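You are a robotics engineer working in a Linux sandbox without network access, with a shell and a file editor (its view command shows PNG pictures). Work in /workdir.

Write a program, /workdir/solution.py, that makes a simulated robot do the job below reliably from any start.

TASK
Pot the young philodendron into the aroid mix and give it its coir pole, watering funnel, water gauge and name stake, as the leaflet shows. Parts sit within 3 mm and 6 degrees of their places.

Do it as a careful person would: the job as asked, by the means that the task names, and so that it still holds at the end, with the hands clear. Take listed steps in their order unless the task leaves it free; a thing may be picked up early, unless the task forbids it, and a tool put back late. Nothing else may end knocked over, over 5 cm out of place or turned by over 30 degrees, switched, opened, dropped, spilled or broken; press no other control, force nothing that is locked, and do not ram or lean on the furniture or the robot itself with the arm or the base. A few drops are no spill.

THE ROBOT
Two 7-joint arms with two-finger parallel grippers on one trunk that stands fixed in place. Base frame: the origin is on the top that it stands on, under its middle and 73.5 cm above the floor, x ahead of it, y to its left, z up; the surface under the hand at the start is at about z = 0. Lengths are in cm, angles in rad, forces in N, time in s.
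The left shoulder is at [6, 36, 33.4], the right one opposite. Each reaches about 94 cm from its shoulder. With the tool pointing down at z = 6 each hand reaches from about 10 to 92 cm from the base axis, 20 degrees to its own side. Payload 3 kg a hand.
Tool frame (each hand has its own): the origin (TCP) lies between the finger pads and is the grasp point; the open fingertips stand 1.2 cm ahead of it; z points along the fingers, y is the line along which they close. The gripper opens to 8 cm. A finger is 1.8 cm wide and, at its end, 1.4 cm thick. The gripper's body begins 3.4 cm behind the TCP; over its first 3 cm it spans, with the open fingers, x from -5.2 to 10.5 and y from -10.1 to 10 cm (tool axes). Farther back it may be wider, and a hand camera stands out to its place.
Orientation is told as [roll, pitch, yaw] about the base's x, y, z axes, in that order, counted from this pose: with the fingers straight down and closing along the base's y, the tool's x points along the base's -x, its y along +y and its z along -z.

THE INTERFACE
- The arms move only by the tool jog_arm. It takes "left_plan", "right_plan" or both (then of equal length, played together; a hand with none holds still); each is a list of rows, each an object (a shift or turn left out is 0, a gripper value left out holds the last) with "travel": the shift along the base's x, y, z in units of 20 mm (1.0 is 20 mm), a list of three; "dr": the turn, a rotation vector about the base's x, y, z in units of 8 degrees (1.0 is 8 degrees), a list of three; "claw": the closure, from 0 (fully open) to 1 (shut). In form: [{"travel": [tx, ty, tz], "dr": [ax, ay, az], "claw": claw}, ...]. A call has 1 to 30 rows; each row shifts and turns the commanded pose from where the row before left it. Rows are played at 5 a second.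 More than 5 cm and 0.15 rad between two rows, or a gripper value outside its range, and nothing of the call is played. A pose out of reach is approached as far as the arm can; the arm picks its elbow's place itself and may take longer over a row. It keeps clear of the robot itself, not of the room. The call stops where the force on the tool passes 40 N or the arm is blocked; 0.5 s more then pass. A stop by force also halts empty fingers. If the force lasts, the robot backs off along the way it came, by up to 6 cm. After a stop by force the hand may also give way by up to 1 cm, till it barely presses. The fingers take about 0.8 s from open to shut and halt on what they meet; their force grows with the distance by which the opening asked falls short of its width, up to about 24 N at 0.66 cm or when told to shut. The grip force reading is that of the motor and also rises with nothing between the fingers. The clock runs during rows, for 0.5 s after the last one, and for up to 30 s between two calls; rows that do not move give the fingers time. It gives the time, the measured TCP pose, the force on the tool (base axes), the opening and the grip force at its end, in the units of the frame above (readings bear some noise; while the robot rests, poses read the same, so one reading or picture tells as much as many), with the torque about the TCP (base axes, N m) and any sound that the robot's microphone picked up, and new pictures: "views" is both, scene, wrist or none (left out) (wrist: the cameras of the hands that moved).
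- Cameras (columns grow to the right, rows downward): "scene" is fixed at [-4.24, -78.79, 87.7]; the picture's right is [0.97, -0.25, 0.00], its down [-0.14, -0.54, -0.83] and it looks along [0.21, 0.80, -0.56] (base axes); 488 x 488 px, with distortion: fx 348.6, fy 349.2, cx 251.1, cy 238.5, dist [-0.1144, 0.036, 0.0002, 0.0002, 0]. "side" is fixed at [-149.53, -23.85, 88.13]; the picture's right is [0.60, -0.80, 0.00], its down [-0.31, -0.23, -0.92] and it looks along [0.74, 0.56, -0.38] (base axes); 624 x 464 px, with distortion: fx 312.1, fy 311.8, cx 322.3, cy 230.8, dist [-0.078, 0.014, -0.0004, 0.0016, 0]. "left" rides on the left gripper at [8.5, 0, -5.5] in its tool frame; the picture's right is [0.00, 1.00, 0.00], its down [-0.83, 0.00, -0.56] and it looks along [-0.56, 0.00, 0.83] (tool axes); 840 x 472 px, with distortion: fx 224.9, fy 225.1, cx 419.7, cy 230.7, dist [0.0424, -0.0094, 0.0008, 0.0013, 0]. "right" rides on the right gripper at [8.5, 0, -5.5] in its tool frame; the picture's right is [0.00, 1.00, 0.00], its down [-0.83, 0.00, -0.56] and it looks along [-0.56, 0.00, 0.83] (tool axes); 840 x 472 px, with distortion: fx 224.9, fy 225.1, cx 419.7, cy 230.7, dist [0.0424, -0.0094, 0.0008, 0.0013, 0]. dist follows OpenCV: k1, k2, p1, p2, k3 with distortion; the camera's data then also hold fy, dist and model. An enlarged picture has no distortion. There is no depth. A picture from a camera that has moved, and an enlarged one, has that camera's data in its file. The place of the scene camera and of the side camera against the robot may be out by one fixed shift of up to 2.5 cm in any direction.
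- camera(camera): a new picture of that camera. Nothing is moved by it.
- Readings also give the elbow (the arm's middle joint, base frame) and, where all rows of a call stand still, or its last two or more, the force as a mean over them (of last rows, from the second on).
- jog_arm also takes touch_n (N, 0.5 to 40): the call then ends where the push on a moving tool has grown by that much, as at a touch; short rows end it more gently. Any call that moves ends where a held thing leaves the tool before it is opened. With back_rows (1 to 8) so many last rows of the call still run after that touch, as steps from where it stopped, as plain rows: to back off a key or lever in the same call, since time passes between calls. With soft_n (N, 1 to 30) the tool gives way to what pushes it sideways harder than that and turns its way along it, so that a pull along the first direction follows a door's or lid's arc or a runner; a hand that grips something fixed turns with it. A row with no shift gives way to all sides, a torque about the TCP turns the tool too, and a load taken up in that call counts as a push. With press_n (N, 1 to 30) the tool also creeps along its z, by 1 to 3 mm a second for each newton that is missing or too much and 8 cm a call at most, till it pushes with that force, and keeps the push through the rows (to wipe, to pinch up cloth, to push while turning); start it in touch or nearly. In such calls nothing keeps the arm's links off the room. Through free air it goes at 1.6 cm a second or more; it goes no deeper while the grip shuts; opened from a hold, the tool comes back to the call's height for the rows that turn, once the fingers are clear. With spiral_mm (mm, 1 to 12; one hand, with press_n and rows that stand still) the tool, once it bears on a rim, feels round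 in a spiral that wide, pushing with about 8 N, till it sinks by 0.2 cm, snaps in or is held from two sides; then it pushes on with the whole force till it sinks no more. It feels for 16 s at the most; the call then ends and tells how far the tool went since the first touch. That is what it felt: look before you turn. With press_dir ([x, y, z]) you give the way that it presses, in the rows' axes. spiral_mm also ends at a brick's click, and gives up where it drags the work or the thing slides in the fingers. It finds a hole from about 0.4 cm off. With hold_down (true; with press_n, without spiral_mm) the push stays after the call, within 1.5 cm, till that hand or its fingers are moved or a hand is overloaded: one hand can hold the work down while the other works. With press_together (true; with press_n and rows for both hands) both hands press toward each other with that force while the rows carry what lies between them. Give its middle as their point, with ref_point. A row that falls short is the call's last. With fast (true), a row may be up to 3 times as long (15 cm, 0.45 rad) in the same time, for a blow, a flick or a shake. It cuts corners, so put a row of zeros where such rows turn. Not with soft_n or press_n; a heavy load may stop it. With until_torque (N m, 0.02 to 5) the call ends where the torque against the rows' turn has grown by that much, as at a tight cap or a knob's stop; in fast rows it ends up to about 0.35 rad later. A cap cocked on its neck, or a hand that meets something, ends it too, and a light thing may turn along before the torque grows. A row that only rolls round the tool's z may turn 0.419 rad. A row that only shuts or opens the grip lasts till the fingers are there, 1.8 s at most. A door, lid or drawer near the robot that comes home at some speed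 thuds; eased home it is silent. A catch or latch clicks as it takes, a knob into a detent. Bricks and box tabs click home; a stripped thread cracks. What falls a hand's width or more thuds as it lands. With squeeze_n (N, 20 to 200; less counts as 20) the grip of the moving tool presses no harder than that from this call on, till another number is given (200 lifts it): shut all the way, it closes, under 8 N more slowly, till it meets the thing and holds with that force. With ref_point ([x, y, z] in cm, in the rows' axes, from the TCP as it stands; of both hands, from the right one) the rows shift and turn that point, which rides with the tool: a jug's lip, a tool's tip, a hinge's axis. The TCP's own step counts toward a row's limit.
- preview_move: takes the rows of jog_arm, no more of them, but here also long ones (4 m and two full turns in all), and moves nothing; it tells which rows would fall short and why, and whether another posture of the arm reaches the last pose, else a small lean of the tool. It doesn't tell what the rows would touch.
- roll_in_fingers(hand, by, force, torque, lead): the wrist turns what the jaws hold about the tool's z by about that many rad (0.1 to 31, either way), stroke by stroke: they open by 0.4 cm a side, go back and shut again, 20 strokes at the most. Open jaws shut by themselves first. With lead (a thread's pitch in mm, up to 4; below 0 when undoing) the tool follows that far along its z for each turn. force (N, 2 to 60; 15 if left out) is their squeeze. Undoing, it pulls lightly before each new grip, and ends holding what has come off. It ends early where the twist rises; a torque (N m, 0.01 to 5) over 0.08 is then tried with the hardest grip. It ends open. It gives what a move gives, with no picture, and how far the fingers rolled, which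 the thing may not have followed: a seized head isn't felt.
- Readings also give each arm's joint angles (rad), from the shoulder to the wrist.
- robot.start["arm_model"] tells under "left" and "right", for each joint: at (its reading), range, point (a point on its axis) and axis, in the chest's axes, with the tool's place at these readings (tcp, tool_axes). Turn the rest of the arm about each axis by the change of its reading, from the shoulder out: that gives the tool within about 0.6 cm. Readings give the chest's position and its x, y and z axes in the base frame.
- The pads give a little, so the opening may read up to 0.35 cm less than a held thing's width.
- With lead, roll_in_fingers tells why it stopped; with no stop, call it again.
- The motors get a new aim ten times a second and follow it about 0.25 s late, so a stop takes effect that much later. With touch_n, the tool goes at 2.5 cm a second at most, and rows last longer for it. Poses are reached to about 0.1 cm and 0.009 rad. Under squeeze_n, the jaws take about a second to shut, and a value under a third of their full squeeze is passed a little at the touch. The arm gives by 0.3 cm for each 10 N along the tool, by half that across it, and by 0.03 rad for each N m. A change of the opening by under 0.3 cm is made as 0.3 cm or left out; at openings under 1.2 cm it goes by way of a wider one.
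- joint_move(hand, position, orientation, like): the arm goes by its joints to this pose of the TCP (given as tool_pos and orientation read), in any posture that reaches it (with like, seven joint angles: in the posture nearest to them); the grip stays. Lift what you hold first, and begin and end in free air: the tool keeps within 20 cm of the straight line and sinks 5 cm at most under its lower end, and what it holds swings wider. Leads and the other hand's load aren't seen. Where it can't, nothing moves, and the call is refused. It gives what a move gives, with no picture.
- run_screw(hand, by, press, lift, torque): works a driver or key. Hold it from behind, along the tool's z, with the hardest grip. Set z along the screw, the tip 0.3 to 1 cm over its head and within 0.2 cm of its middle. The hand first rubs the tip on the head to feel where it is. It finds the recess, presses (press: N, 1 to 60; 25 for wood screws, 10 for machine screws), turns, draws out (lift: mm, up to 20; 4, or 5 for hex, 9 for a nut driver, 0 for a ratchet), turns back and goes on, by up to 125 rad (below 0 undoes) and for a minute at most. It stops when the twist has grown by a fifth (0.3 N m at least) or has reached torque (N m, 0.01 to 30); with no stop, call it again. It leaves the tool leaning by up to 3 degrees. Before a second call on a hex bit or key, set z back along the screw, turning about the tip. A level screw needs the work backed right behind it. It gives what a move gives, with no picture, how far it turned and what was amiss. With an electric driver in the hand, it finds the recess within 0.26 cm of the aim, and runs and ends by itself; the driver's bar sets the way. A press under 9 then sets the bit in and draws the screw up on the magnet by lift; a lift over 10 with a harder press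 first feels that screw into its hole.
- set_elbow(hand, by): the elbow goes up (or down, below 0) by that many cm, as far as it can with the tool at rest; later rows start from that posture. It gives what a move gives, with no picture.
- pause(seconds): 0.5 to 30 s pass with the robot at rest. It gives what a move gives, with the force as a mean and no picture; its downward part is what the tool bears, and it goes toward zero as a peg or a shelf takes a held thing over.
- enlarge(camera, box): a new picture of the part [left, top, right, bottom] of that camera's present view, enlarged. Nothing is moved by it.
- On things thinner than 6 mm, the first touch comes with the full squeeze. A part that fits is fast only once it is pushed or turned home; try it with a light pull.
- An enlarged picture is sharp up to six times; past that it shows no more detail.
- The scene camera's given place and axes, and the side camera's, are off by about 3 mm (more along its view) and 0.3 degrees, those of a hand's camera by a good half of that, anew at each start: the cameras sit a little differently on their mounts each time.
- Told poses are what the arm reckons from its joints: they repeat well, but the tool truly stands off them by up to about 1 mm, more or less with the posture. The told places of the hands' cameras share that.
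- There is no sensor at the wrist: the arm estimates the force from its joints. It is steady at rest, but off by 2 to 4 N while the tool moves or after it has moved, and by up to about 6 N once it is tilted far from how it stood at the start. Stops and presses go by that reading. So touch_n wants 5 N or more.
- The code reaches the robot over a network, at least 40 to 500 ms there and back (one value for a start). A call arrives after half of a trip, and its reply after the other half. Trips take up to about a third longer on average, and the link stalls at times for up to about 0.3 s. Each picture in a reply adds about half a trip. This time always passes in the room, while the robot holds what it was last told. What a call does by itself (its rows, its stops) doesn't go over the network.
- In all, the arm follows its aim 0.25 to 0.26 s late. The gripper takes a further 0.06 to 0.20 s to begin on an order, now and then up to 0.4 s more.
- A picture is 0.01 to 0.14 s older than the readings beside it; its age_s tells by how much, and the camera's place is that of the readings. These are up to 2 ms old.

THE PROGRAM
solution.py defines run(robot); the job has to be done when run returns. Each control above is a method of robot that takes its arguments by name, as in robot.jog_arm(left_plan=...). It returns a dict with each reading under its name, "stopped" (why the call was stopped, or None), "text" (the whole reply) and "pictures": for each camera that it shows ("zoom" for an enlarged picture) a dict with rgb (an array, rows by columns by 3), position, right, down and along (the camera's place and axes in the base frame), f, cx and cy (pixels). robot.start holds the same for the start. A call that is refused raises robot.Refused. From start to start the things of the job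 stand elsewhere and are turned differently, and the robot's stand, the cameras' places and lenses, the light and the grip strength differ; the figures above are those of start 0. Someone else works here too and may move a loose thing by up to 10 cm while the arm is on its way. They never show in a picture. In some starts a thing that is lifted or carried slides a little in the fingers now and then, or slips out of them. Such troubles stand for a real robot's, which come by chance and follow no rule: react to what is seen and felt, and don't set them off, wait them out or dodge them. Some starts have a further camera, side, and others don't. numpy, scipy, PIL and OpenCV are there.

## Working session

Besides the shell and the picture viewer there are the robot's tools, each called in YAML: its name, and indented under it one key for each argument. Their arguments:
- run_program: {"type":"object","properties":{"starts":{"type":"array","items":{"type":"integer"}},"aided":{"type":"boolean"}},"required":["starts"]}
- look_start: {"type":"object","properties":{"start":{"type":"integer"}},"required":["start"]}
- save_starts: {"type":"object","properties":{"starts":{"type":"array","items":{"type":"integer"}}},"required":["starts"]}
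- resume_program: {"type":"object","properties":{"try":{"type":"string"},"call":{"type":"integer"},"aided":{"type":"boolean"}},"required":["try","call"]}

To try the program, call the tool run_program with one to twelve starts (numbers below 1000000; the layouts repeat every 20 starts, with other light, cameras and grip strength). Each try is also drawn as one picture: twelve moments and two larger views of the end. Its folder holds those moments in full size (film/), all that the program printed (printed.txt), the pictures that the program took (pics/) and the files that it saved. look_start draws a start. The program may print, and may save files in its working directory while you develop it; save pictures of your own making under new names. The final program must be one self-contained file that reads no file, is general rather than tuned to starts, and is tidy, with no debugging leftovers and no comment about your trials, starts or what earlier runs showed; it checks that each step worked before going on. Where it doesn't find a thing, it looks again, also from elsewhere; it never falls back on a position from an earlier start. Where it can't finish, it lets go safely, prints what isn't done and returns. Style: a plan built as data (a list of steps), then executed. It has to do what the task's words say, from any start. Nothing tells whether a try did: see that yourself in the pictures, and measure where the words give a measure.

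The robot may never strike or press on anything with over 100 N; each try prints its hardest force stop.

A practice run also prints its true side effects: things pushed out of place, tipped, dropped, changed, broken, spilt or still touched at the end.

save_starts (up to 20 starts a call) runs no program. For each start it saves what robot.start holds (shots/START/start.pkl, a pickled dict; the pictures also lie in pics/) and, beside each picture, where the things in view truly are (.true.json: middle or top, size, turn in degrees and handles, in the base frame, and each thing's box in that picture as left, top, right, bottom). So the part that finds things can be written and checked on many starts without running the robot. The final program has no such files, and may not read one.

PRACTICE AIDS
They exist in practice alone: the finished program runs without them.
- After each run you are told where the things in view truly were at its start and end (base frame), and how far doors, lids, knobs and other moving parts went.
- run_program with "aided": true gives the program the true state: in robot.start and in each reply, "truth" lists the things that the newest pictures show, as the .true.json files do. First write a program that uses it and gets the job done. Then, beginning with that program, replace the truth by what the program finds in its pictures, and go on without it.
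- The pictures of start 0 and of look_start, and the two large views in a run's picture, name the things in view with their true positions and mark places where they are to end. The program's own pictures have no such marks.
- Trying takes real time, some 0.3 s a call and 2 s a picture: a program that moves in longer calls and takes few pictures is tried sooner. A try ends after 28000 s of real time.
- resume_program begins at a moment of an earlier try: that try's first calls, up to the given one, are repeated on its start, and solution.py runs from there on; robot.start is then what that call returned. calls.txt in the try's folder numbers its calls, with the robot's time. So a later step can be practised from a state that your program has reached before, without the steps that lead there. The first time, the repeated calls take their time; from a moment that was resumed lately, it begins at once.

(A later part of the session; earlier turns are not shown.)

View /workdir/view/a.png

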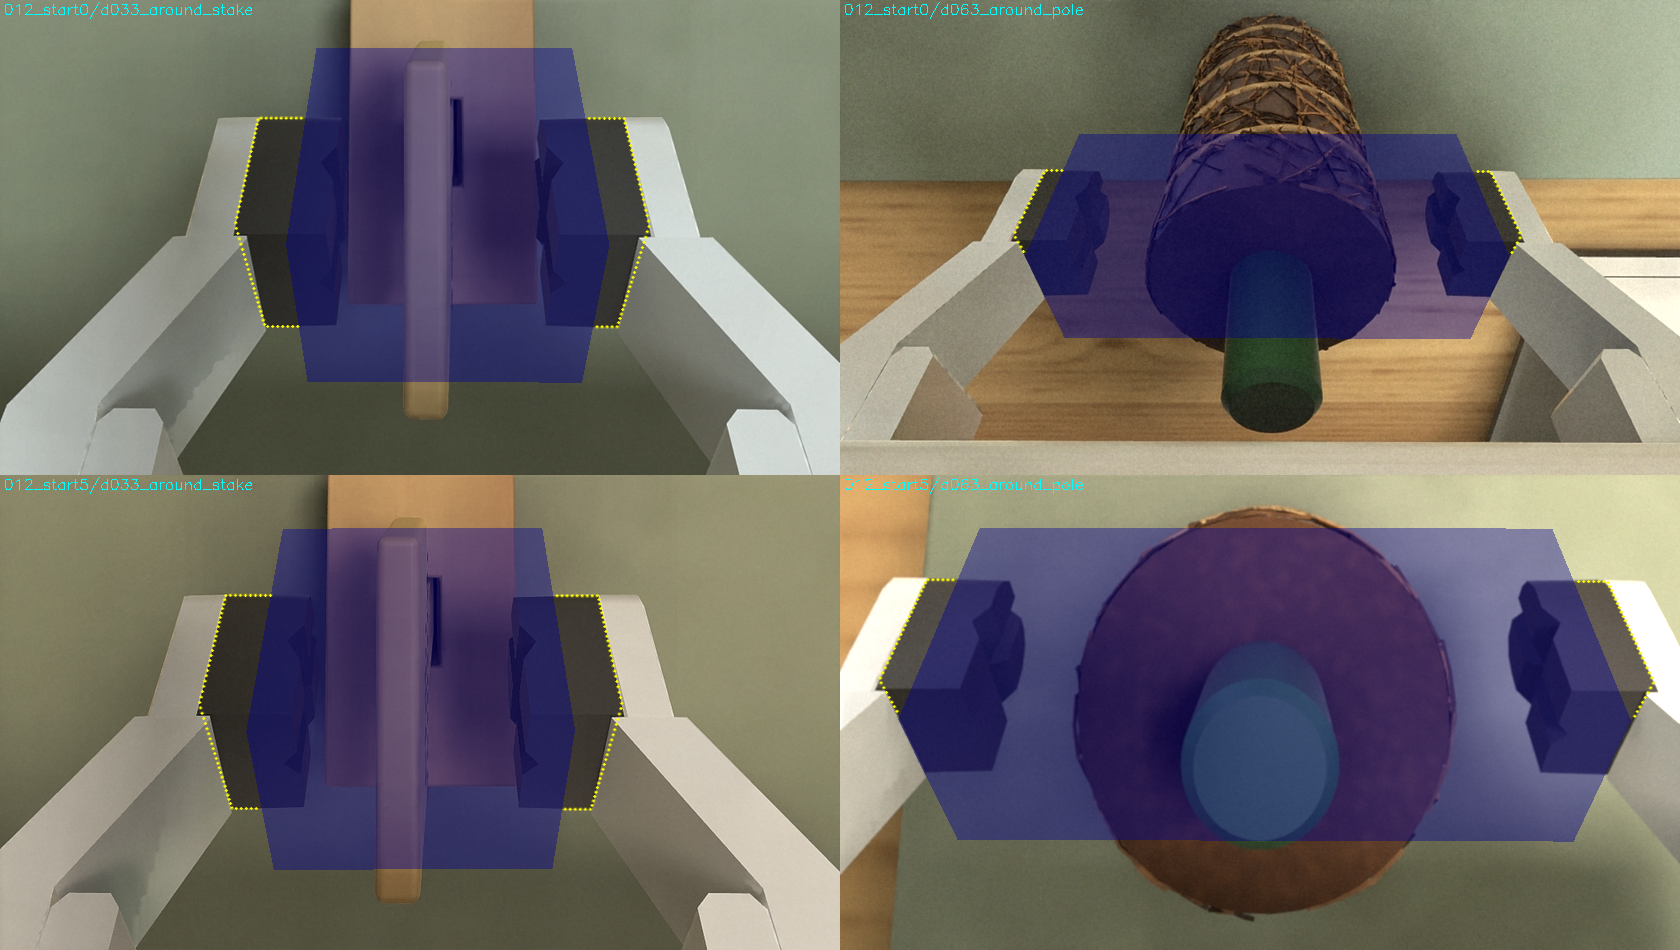

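```bash
cd /workdir/dev/src; wc -l *; cat 1_geometry.py 2_shapes.py
```

```text
   80 1_geometry.py
  114 2_shapes.py
   35 3_view_min.py
  161 3_vision.py
  163 4_hand.py
  110 5_bench.py
  214 6_job_aided.py
   42 x_probe.py
  919 total
"""Pots a young philodendron and fits its water gauge, name stake, coir pole and funnel.

Lengths are in cm and angles in rad. A pose is a 4 x 4 matrix; a stance is the tool's
[x, y, z, roll, pitch, yaw], with the yaw counted on past half a turn as the wrist does.
"""
import math
from collections import namedtuple

import cv2
import numpy as np
from scipy.optimize import least_squares
from scipy.spatial.transform import Rotation

DEG = math.pi / 180
FINGERS_DOWN = np.diag([-1.0, 1.0, -1.0, 1.0])


class Trouble(Exception):
    """A step did not work out."""


# ---------------------------------------------------------------- geometry

def pose(x=0.0, y=0.0, z=0.0, roll=0.0, pitch=0.0, yaw=0.0):
    matrix = np.eye(4)
    matrix[:3, :3] = Rotation.from_euler('xyz', [roll, pitch, yaw]).as_matrix()
    matrix[:3, 3] = x, y, z
    return matrix


def nudge(step):
    """The pose of a shift and a rotation vector."""
    matrix = np.eye(4)
    matrix[:3, :3] = cv2.Rodrigues(np.array(step[3:], float))[0]
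    matrix[:3, 3] = step[:3]
    return matrix


def inverse(matrix):
    return np.linalg.inv(matrix)


def moved(matrix, points):
    """Points carried by a pose, or by each of a stack of poses."""
    return points @ np.swapaxes(matrix[..., :3, :3], -1, -2) + matrix[..., None, :3, 3]


def tilt(matrix):
    return math.acos(np.clip(matrix[2, 2], -1, 1))


def heading(matrix):
    return math.atan2(matrix[1, 0] - matrix[0, 1], matrix[0, 0] + matrix[1, 1])


def wrapped(angle, around=0.0):
    return (angle - around + math.pi) % math.tau - math.pi + around


def apart(a, b):
    return float(np.linalg.norm(a[:3, 3] - b[:3, 3]))


def tool_poses(stances):
    stances = np.atleast_2d(stances)
    matrices = np.tile(np.eye(4), (len(stances), 1, 1))
    matrices[:, :3, :3] = Rotation.from_euler('xyz', stances[:, 3:]).as_matrix()
    matrices[:, :3, 3] = stances[:, :3]
    return matrices @ FINGERS_DOWN


def raised(stance, by):
    return stance + np.array([0, 0, by, 0, 0, 0])


def lattice(low, high, spacing):
    """Points on the faces of a box."""
    axes = [np.linspace(a, b, max(2, math.ceil((b - a) / spacing) + 1)) for a, b in zip(low, high)]
    points = np.stack(np.meshgrid(*axes), -1).reshape(-1, 3)
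    return points[(np.isclose(points, low) | np.isclose(points, high)).any(1)]


# ---------------------------------------------------------------- the things

Piece = namedtuple('Piece', 'colour points bulk sharp', defaults=(True,))
Grip = namedtuple('Grip', 'point headings pitches opening width release')
Shape = namedtuple('Shape', 'name pieces round grips')

ANY_HEADING = tuple(np.arange(0, 360, 15) * DEG)


def drum(colour, low, high, radius, top_radius=None, at=(0.0, 0.0)):
    """An upright cylinder or cone; a disc where low and high are the same."""
    top_radius = top_radius or radius
    turn = np.linspace(0, math.tau, 48 if radius > 3 else 32, endpoint=False)
    rings = [np.stack([at[0] + r * np.cos(turn), at[1] + r * np.sin(turn), np.full(len(turn), h)], 1)
             for h, r in sorted({(low, radius), (high, top_radius)})]
    bulk = [(*at, low + (high - low) * t, radius + (top_radius - radius) * t)
            for t in np.linspace(0, 1, math.ceil((high - low) / 2) + 1)]
    return Piece(colour, np.concatenate(rings), np.array(bulk))


def block(colour, low, high, size, at=(0.0, 0.0)):
    corners = np.array([(at[0] + sx * size[0] / 2, at[1] + sy * size[1] / 2, h)
                        for h in sorted({low, high}) for sx in (-1, 1) for sy in (-1, 1)])
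    bulk = lattice(corners.min(0), corners.max(0), 2.0)
    return Piece(colour, corners, np.c_[bulk, np.full(len(bulk), 0.2)])


def leaf(base, tip, side):
    along = np.linspace(0, 1, 10)[:, None]
    rib = np.array(base) + along * (np.array(tip) - base)
    half = np.sin(math.pi * along ** 0.75) * side
    outline = np.concatenate([rib + half, (rib - half)[1:-1]])
    return Piece('leaf', outline, np.c_[outline[::2], np.full(len(outline[::2]), 0.4)])


PLANTER = Shape('planter', (
    drum('glaze', 0, 9.05, 6.5, 7.5)._replace(sharp=False),
    drum('teal', 9.05, 9.05, 7.5),
    drum('soil', 9.05, 9.05, 7.0),
    drum('hole', 8.5, 8.5, 2.3, at=(0, -3.2)),
    drum('white', 8.6, 8.6, 0.95, at=(4.8, 1.6)),
    drum('hole', 8.6, 8.6, 0.65, at=(4.8, 1.6)),
    block('white', 8.6, 8.6, (1.75, 0.95), at=(-4.7, 1.2)),
    block('hole', 8.6, 8.6, (1.3, 0.5), at=(-4.7, 1.2)),
    drum('green', 8.5, 9.0, 2.0, at=(0, 3.4)),
    drum('green', 9.0, 11.0, 0.7, at=(0, 3.4)),
), False, ())

PLANT = Shape('philodendron', (
    drum('pot', 0, 4.6, 1.7, 2.1),
    drum('leaf', 4.6, 10, 0.3),
    leaf((0, -0.35, 12.7), (0.69, -3.56, 15.16), (1.3, 0.3, 0)),
    leaf((-1.33, -0.43, 11.0), (-5.37, -1.93, 12.4), (0.6, -1.7, 0)),
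    leaf((1.3, -0.85, 10.4), (4.71, -3.28, 10.9), (0.9, 1.3, 0)),
    leaf((-0.2, -1.6, 9.5), (-0.99, -5.81, 9.9), (1.6, -0.3, 0)),
), False, (Grip((0.25, -1.5, 13.7), (282 * DEG, 102 * DEG), (10, -50, 60), 4.4, 1.2, 4.0),))

GAUGE = Shape('water gauge', (
    drum('white', 0, 2.8, 0.56),
    drum('white', 2.8, 3.6, 1.0),
    drum('clear', 3.6, 7.8, 0.8),
    drum('red', 4.3, 5.1, 0.5),
), True, (Grip((0, 0, 6.4), ANY_HEADING, (10, -50, 55), 4.0, 1.55, 3.0),))

STAKE = Shape('name stake', (
    block('bamboo', 0, 5.0, (1.2, 0.4)),
    block('bamboo', 5.0, 7.1, (3.6, 0.4)),
), False, (Grip((-0.3, 0, 6.2), (0, 180 * DEG), (20, -55, 60), 2.4, 0.4, 1.6),))

POLE = Shape('pole section', (
    drum('coir', 0, 7, 2.1),
    drum('clay', 7, 7, 2.1),
    drum('green', 7, 9, 0.7),
), True, (Grip((0, 0, 6.2), ANY_HEADING, (10, -50, 55), 6.8, 4.1, 5.6),))

FUNNEL = Shape('funnel', (
    drum('green', 0, 2.4, 1.6),
    drum('green', 2.4, 4.8, 1.7, 2.6),
), True, (Grip((0, 0, 1.85), ANY_HEADING, (0, -5, 5), 7.4, 3.2, 7.0),))

HOLDER = Shape('holder', (block('wood', 0, 2.6, (4.4, 2.6)),), False, ())
REST = Shape('rest', (block('wood', 0, 2.6, (4.0, 4.0)),), False, ())


class Thing:
    """A shape and where its foot is."""

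    def __init__(self, shape, at):
        self.shape = shape
        self.at = at

    def columns(self):
        """Rows of x, y, top and radius: what a hand coming from above has to miss."""
        bulk = np.concatenate([piece.bulk for piece in self.shape.pieces])
        points = moved(self.at, bulk[:, :3])
        points[:, 2] += bulk[:, 3] * math.sin(tilt(self.at))
        return np.c_[points, bulk[:, 3]]


# ---------------------------------------------------------------- the plan

Step = namedtuple('Step', 'title shape hand seat depth')

PLAN = (
    Step('plant in its pocket', PLANT, 'left', pose(0, -3.2, 5.6), 3.0),
    Step('water gauge in the ring', GAUGE, 'left', pose(4.8, 1.6, 5.8), 2.8),
    Step('name stake in the slot', STAKE, 'left', pose(-4.7, 1.2, 5.6), 3.0),
    Step('first pole section', POLE, 'right', pose(0, 3.4, 9.0), 2.0),
    Step('second pole section', POLE, 'right', pose(0, 3.4, 16.0), 2.0),
    Step('third pole section', POLE, 'right', pose(0, 3.4, 23.0), 2.0),
    Step('funnel on the pole', FUNNEL, 'right', pose(0, 3.4, 30.0), 2.0),
)
```

```bash
cd /workdir/dev/src; cat 3_vision.py 3_view_min.py 4_hand.py
```

```text
# ---------------------------------------------------------------- seeing

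COLOURS = {}


def camera_pose(picture):
    matrix = np.eye(4)
    matrix[:3, :3] = np.stack([picture['right'], picture['down'], picture['along']], 1)
    matrix[:3, 3] = picture['position']
    return matrix


def fill(canvas, pixels, value):
    """Paints the convex hull of some pixels and gives the indices of its corners."""
    pixels = np.clip(pixels, -4000, 4000).astype(np.float32)
    corners = cv2.convexHull(pixels, returnPoints=False)[:, 0]
    cv2.fillConvexPoly(canvas, np.round(pixels[corners] * 16).astype(np.int32), value, shift=4)
    return corners


class View:
    """An enlarged picture from a hand's camera."""

    def __init__(self, picture, hand):
        self.hand = hand
        self.told = camera_pose(picture)
        self.focal = picture['f']
        self.centre = np.array([picture['cx'], picture['cy']])
        self.rgb = picture['rgb'].astype(np.float32)
        self.hidden = np.zeros(self.rgb.shape[:2], np.uint8)
        for low, high in hand_boxes(hand.width)[:5]:
            corners = lattice(np.maximum(low, (-9, -99, -6)), high, 99)
            fill(self.hidden, self.pixels(moved(inverse(hand.mount @ hand.correction), corners)), 1)
        self.hidden = cv2.dilate(self.hidden, np.ones((5, 5), np.uint8), iterations=1 + int(self.focal / 300))

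    @property
    def camera(self):
        return self.told @ self.hand.correction

    def pixels(self, points):
        """Where points given in the camera's axes show."""
        return points[..., :2] / np.maximum(points[..., 2:], 0.5) * self.focal + self.centre

    def cover(self, things):
        """Leaves out the part of the picture that these things take up."""
        for thing in things:
            seen = inverse(self.camera) @ thing.at
            mask = np.zeros_like(self.hidden)
            for piece in thing.shape.pieces:
                points = moved(seen, piece.points)
                if points[:, 2].min() > 1:
                    fill(mask, self.pixels(points), 1)
            self.hidden = self.hidden | cv2.dilate(mask, np.ones((7, 7), np.uint8))
        return self

    def paint(self, shape, seen, shrink=1):
        """A map of which piece shows where (counted from 1), and each piece's outline."""
        eye = inverse(seen)[2, 3]
        order = sorted(range(len(shape.pieces)), key=lambda i: (
            shape.pieces[i].colour != 'clear', i if shape.pieces[i].points[-1, 2] < eye else 99 - i))
        labels = np.zeros([size // shrink for size in self.hidden.shape], np.uint8)
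        outlines = {}
        for i in order:
            points = shape.pieces[i].points
            pixels = (self.pixels(moved(seen, points)) + 0.5) / shrink - 0.5
            outlines[i] = points[fill(labels, pixels, i + 1)]
        return labels, outlines

    def contour(self, shape, seen):
        """Points of the thing on the edges that should show, with their pixels and normals."""
        labels, outlines = self.paint(shape, seen)
        colours = np.array([''] + [piece.colour for piece in shape.pieces])
        rank = np.zeros(len(colours), int)
        rank[np.array(list(outlines)) + 1] = np.arange(1, len(colours))
        size = np.array(labels.shape[::-1])
        found = []
        for i, corners in outlines.items():
            if not shape.pieces[i].sharp or len(corners) < 3:
                continue
            ring = np.r_[corners, corners[:1]]
            sides = np.diff(self.pixels(moved(seen, ring)), axis=0)
            lengths = np.linalg.norm(sides, axis=1) + 1e-9
            ends = np.cumsum(lengths)
            along = np.linspace(0, ends[-1], int(np.clip(ends[-1] / 5, 24, 150)), endpoint=False) + 0.1
            side = np.minimum(np.searchsorted(ends, along), len(ends) - 1)
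            share = 1 - (ends[side] - along) / lengths[side]
            points = ring[side] + share[:, None] * (ring[side + 1] - ring[side])
            pixels = self.pixels(moved(seen, points))
            normals = sides[side][:, ::-1] * (1, -1) / lengths[side, None]
            keep = ((pixels > 4) & (pixels < size - 5)).all(1)
            points, pixels, normals = points[keep], pixels[keep], normals[keep]
            inner, outer = (np.round(pixels + step * normals).astype(int).T[::-1] for step in (-1.5, 2.5))
            inside, outside = labels[tuple(inner)], labels[tuple(outer)]
            keep = (inside == i + 1) & (rank[outside] < rank[i + 1]) & (colours[outside] != colours[i + 1])
            keep &= self.hidden[tuple(outer)] + self.hidden[tuple(inner)] == 0
            found.append(np.c_[points, pixels, normals, np.full(len(points), i)][keep])
        return np.split(np.concatenate(found + [np.zeros((0, 8))]), (3, 5, 7), axis=1)

    def edges(self, pixels, normals, reach):
        """How far out along each normal the picture's edge lies, and how clear it is."""
        step = max(0.5, reach / 8)
        across = np.arange(-13, 14) * step
        tangents = normals[:, ::-1] * (1, -1)
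        spots = (pixels[:, None, None] + across[:, None, None] * normals[:, None, None]
                 + np.arange(-3, 4)[:, None] * max(1.0, step * 0.7) * tangents[:, None, None])
        spots = spots.reshape(len(pixels), -1, 2).astype(np.float32)
        smooth = cv2.GaussianBlur(self.rgb, (0, 0), max(0.7, step * 0.7))
        profile = cv2.remap(smooth, spots, None, cv2.INTER_LINEAR, borderMode=cv2.BORDER_REPLICATE)
        profile = np.log(profile.reshape(len(pixels), len(across), 7, 3).mean(2) + 25)
        change = sum(weight * (profile[:, 4 + k:23 + k] - profile[:, 4 - k:23 - k])
                     for k, weight in ((1, 0.3), (2, 0.35), (3, 0.2), (4, 0.1)))
        grey = change.mean(2, keepdims=True)
        strength = np.sqrt(grey[..., 0] ** 2 + 3 * ((change - grey) ** 2).sum(2))
        middle = strength[:, 1:-1]
        peaks = middle * ((middle >= strength[:, :-2]) & (middle >= strength[:, 2:]))
        best = (peaks * np.exp(-0.5 * (across[5:-5] / (0.7 * reach)) ** 2)).argmax(1)
        rows = np.arange(len(pixels))
        before, peak, after = (strength[rows, best + k] for k in range(3))
        offset = across[5 + best] + step * np.clip(0.5 * (after - before) / (2 * peak - before - after + 1e-6), -1, 1)
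        clarity = peaks[rows, best]
        return offset, clarity ** 2 / (clarity ** 2 + 0.08 ** 2)


Fit = namedtuple('Fit', 'values support doubt')


def fit_edges(views, shape, seen, values, spread, reach=0.35, rounds=6):
    """Moves a model's outline onto the edges in the pictures.

    seen(values, view) is the pose of the shape in a view's camera. The values are held near
    their first guess by their spread. Edges are sought within reach (cm), then ever closer.
    """
    first, values, spread = np.array(values, float), np.array(values, float), np.array(spread, float)
    support, normal = 0.0, np.diag(spread ** -2.0)
    for turn in range(rounds):
        slopes, offsets, weights, scales = [], [], [], []
        for view in views:
            now = seen(values, view)
            points, pixels, normals, _ = view.contour(shape, now)
            if len(points) < 5:
                continue
            size = view.focal / np.median(moved(now, points)[:, 2])
            span = max(4.0, size * max(0.09, reach * 0.6 ** turn))
            offset, weight = view.edges(pixels, normals, span)
            trials = [view.pixels(moved(seen(values + 1e-4 * unit, view), points)) for unit in np.eye(len(values))]
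            slopes.append(np.einsum('knd,nd->nk', (np.array(trials) - pixels) / 1e-4, normals))
            offsets.append(offset), weights.append(weight), scales.append(np.full(len(offset), span / 4))
        if not slopes:
            return Fit(values, 0.0, spread)
        slopes, offsets, weights, scales = map(np.concatenate, (slopes, offsets, weights, scales))
        change = np.zeros(len(values))
        for widen in (3, 2, 1.5, 1, 1, 1):
            trust = weights / (1 + ((offsets - slopes @ change) / (scales * widen)) ** 2) ** 1.5
            rows = slopes * (trust / scales ** 2 / 4)[:, None]
            normal = rows.T @ slopes + np.diag(spread ** -2.0)
            change = np.linalg.solve(normal, rows.T @ offsets + (first - values) / spread ** 2)
        values += change
        support = float(trust.mean())
    return Fit(values, support, np.sqrt(np.diag(np.linalg.inv(normal))))


GRIP_FORCE = 20


class View:
    def __init__(self, picture, hand=None):
        self.picture = picture
        self.told = np.eye(4)
        self.told[:3, :3] = np.stack([picture['right'], picture['down'], picture['along']], 1)
        self.told[:3, 3] = picture['position']
        self.camera = self.told
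        self.focal = np.array([picture['f'], picture.get('fy', picture['f'])])
        self.centre = np.array([picture['cx'], picture['cy']])
        self.bend = picture.get('dist', np.zeros(5))
        self.size = np.array(picture['rgb'].shape[1::-1])

    def pixels(self, points):
        flat = points[..., :2] / np.maximum(points[..., 2:], 0.5)
        k1, k2, p1, p2, _ = self.bend
        if k1 or k2:
            x, y = flat[..., 0], flat[..., 1]
            rr = x * x + y * y
            gain = 1 + (k1 + k2 * np.minimum(rr, 5)) * np.minimum(rr, 5)
            flat = np.stack([x * gain + 2 * p1 * x * y + p2 * (rr + 2 * x * x),
                             y * gain + 2 * p2 * x * y + p1 * (rr + 2 * y * y)], -1)
        return flat * self.focal + self.centre

    def frame(self, points):
        pixels = np.clip(self.pixels(points), 0, self.size)
        low, high = pixels.min(0) - 10, pixels.max(0) + 10
        half = np.maximum((high - low) / 2, (70, 40))
        half = np.minimum(np.maximum(half, half[::-1] * (1.3, 0.56)), self.size / 2)
        middle = np.clip((low + high) / 2, half, self.size - half)
        return [int(v) for v in (*(middle - half), *(middle + half))]


# ---------------------------------------------------------------- the arms

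class Arm:
    """Kinematics of one arm, for judging stances before going there."""

    def __init__(self, model, chest):
        self.rest = np.array(model['at'])
        self.limits = np.array(model['range'])
        self.points = moved(chest, np.array(model['point']))
        self.axes = np.array(model['axis']) @ chest[:3, :3].T
        tool = np.eye(4)
        tool[:3, :3] = np.array(model['tool_axes']).T
        tool[:3, 3] = model['tcp']
        self.tool = chest @ tool
        roll_sense = -np.sign(self.axes[6] @ self.tool[:3, 2])
        self.middle_yaw = roll_sense * self.limits[6].mean()

    def stances(self, poses, lean=0.0):
        """The stances of tool poses, each with the yaw that the wrist can take."""
        angles = Rotation.from_matrix((poses @ FINGERS_DOWN)[:, :3, :3]).as_euler('xyz')
        out = poses[:, :3, 3] - self.points[0]
        angles[:, 2] = wrapped(angles[:, 2], np.arctan2(out[:, 1], out[:, 0]) + self.middle_yaw + lean)
        return np.c_[poses[:, :3, 3], angles]

    def chain(self, joints):
        frame = np.tile(np.eye(4), (len(joints), 1, 1))
        points, axes = [], []
        for point, axis, turn in zip(self.points, self.axes, (joints - self.rest).T):
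            points.append(frame[:, :3, :3] @ point + frame[:, :3, 3])
            axes.append(frame[:, :3, :3] @ axis)
            step = np.tile(np.eye(4), (len(joints), 1, 1))
            step[:, :3, :3] = Rotation.from_rotvec(np.outer(turn, axis)).as_matrix()
            step[:, :3, 3] = point - step[:, :3, :3] @ point
            frame = frame @ step
        return np.stack(points, 1), np.stack(axes, 1), frame @ self.tool

    def solve(self, stances):
        """The joints' places at each stance, and the least room left to a joint's limit."""
        first = self.stances(self.tool[None])
        joints = np.tile(self.rest, (len(stances), 1))
        ease = np.array([1, 1, 1, 0, 1, 0, 0]) * 0.3
        for share in np.minimum(1, np.arange(1, 19) / 10):
            goal = tool_poses(first + share * (stances - first))
            points, axes, tool = self.chain(joints)
            turn = Rotation.from_matrix(goal[:, :3, :3] @ tool[:, :3, :3].swapaxes(1, 2)).as_rotvec()
            error = np.c_[(goal - tool)[:, :3, 3] / 30, turn]
            jacobian = np.concatenate([np.cross(axes, tool[:, None, :3, 3] - points) / 30, axes], 2)
            pull = (self.rest - joints) * ease
            wanted = error - np.einsum('nj,nji->ni', pull, jacobian)
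            normal = jacobian.swapaxes(1, 2) @ jacobian + 1e-3 * np.eye(6)
            joints = joints + pull + (jacobian @ np.linalg.solve(normal, wanted[..., None]))[..., 0]
        room = np.minimum(joints - self.limits[:, 0], self.limits[:, 1] - joints).min(1)
        self.joints = joints
        return points, np.where(np.linalg.norm(error, axis=1) < 0.02, room, -1.0)


def hand_boxes(opening):
    """The gripper as boxes in the tool's frame: fingers first."""
    boxes = []
    for side in (-1, 1):
        for inner, outer, back, front in ((0, 1.4, -0.6, 1.2), (0.5, 3.0, -3.4, -0.6)):
            low, high = sorted(side * (opening / 2 + y) for y in (inner, outer))
            boxes.append(((-0.9, low, back), (0.9, high, front)))
    return boxes + [((-2.1, -10.2, -10.3), (2.1, 10.2, -3.4)), ((-5.2, -1.6, -8.3), (-2.1, 1.6, -4.4)),
                    ((6.8, -1.6, -7.8), (10.5, 1.6, -3.8)), ((2.1, -1.2, -12.0), (8.5, 1.2, -7.8)),
                    ((-3.0, -9.5, -14.0), (3.0, 9.5, -12.0))]


class Hand:
    """One gripper with its arm and its camera."""

    LENS = {'left': (8.5, 0.0, -5.5), 'right': (8.52, 0.0, -5.34)}
    LENS_TILT = 34.2 * DEG

    def __init__(self, robot, side):
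        self.robot, self.side = robot, side
        self.reading = robot.start
        chest = np.eye(4)
        chest[:3, :3] = np.array(robot.start['chest axes']).T
        chest[:3, 3] = robot.start['chest position']
        self.arm = Arm(robot.start['arm_model'][side], chest)
        self.yaw = self.arm.stances(self.arm.tool[None])[0, 5]
        self.outward = 1 if side == 'left' else -1
        picture = robot.start['pictures'].get(side) or robot.camera(camera=side)['pictures'][side]
        self.wide = View(picture)
        self.mount = inverse(self.tool) @ self.wide.camera
        self.correction = None
        self.load = None

    @property
    def stance(self):
        stance = np.r_[self.reading[self.side + '_tool_pos'], self.reading[self.side + '_orientation']]
        stance[5] = wrapped(stance[5], self.yaw)
        return stance

    @property
    def tool(self):
        return tool_poses(self.stance)[0]

    @property
    def width(self):
        return self.reading[self.side + '_gripper_width']

    def balls(self, stances, opening):
        """Centres and radii of balls that cover hand and forearm, and the room in the joints."""
        tools = tool_poses(stances)
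        skin = np.concatenate([lattice(low, high, 1.7) for low, high in hand_boxes(opening)])
        flange = np.array([(0, 0, z) for z in (-16.0, -19.0, -22.0)])
        joints, room = self.arm.solve(stances)
        links = [tools[:, :3, 3] - 20.7 * tools[:, :3, 2], joints[:, 5], joints[:, 3]]
        wrist = [links[0] + t * (links[1] - links[0]) for t in (0.5, 1)]
        forearm = [links[1] + t * (links[2] - links[1]) for t in np.linspace(0.1, 1, 8)]
        centres = np.concatenate([moved(tools, np.r_[skin, flange]), np.stack(wrist + forearm, 1)], 1)
        radii = np.r_[np.zeros(len(skin)), np.full(3, 5.2), np.full(10, 7.0)]
        return centres, radii, room

    def jog(self, rows, **options):
        self.reading = self.robot.jog_arm(**{self.side + '_plan': rows}, **options)
        return self.reading['stopped']

    def glide(self, goal, pace=None, **options):
        """A straight move that starts and ends softly; gives the reason if it was stopped."""
        pace = pace or (2.2 if self.load else 3.2)
        start = self.stance
        change = goal - start
        count = max(np.linalg.norm(change[:3]) / pace, np.abs(change[3:]).sum() / 0.11)
        shares = np.minimum(1.0, 0.4 * np.arange(1, math.ceil(count) + 3))
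        shares = np.cumsum(np.r_[0, np.minimum(shares, shares[::-1])]) if count > 1 else np.arange(2)
        path = start + np.outer(shares / shares[-1], change)
        tools = tool_poses(path)
        turns = Rotation.from_matrix(tools[1:, :3, :3] @ tools[:-1, :3, :3].swapaxes(1, 2)).as_rotvec()
        rows = [{'travel': (shift / 2).tolist(), 'dr': (turn / (8 * DEG)).tolist()}
                for shift, turn in zip(np.diff(path[:, :3], axis=0), turns)]
        for first in range(0, len(rows), 30):
            self.yaw = path[min(first + 15, len(rows)), 5]
            stopped = self.jog(rows[first:first + 30], **options)
            self.yaw = self.stance[5]
            if stopped:
                return stopped
        return None

    def settle(self):
        self.reading = self.robot.pause(seconds=0.5)

    def open(self, width):
        self.jog([{'claw': float(np.clip(1 - width / 8, 0, 1))}] * 2)

    def shut(self):
        self.jog([{'claw': 1.0}] * 4, squeeze_n=GRIP_FORCE)

    def lens(self, tool):
        return tool @ self.mount @ (np.eye(4) if self.correction is None else self.correction)

    def look(self, points=None):
        """A picture, enlarged on the given points."""
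        if points is None:
            picture = self.robot.camera(camera=self.side)['pictures'][self.side]
        else:
            box = self.wide.frame(moved(inverse(self.lens(self.tool)), points))
            picture = self.robot.enlarge(camera=self.side, box=box)['pictures']['zoom']
        return View(picture, self)
```

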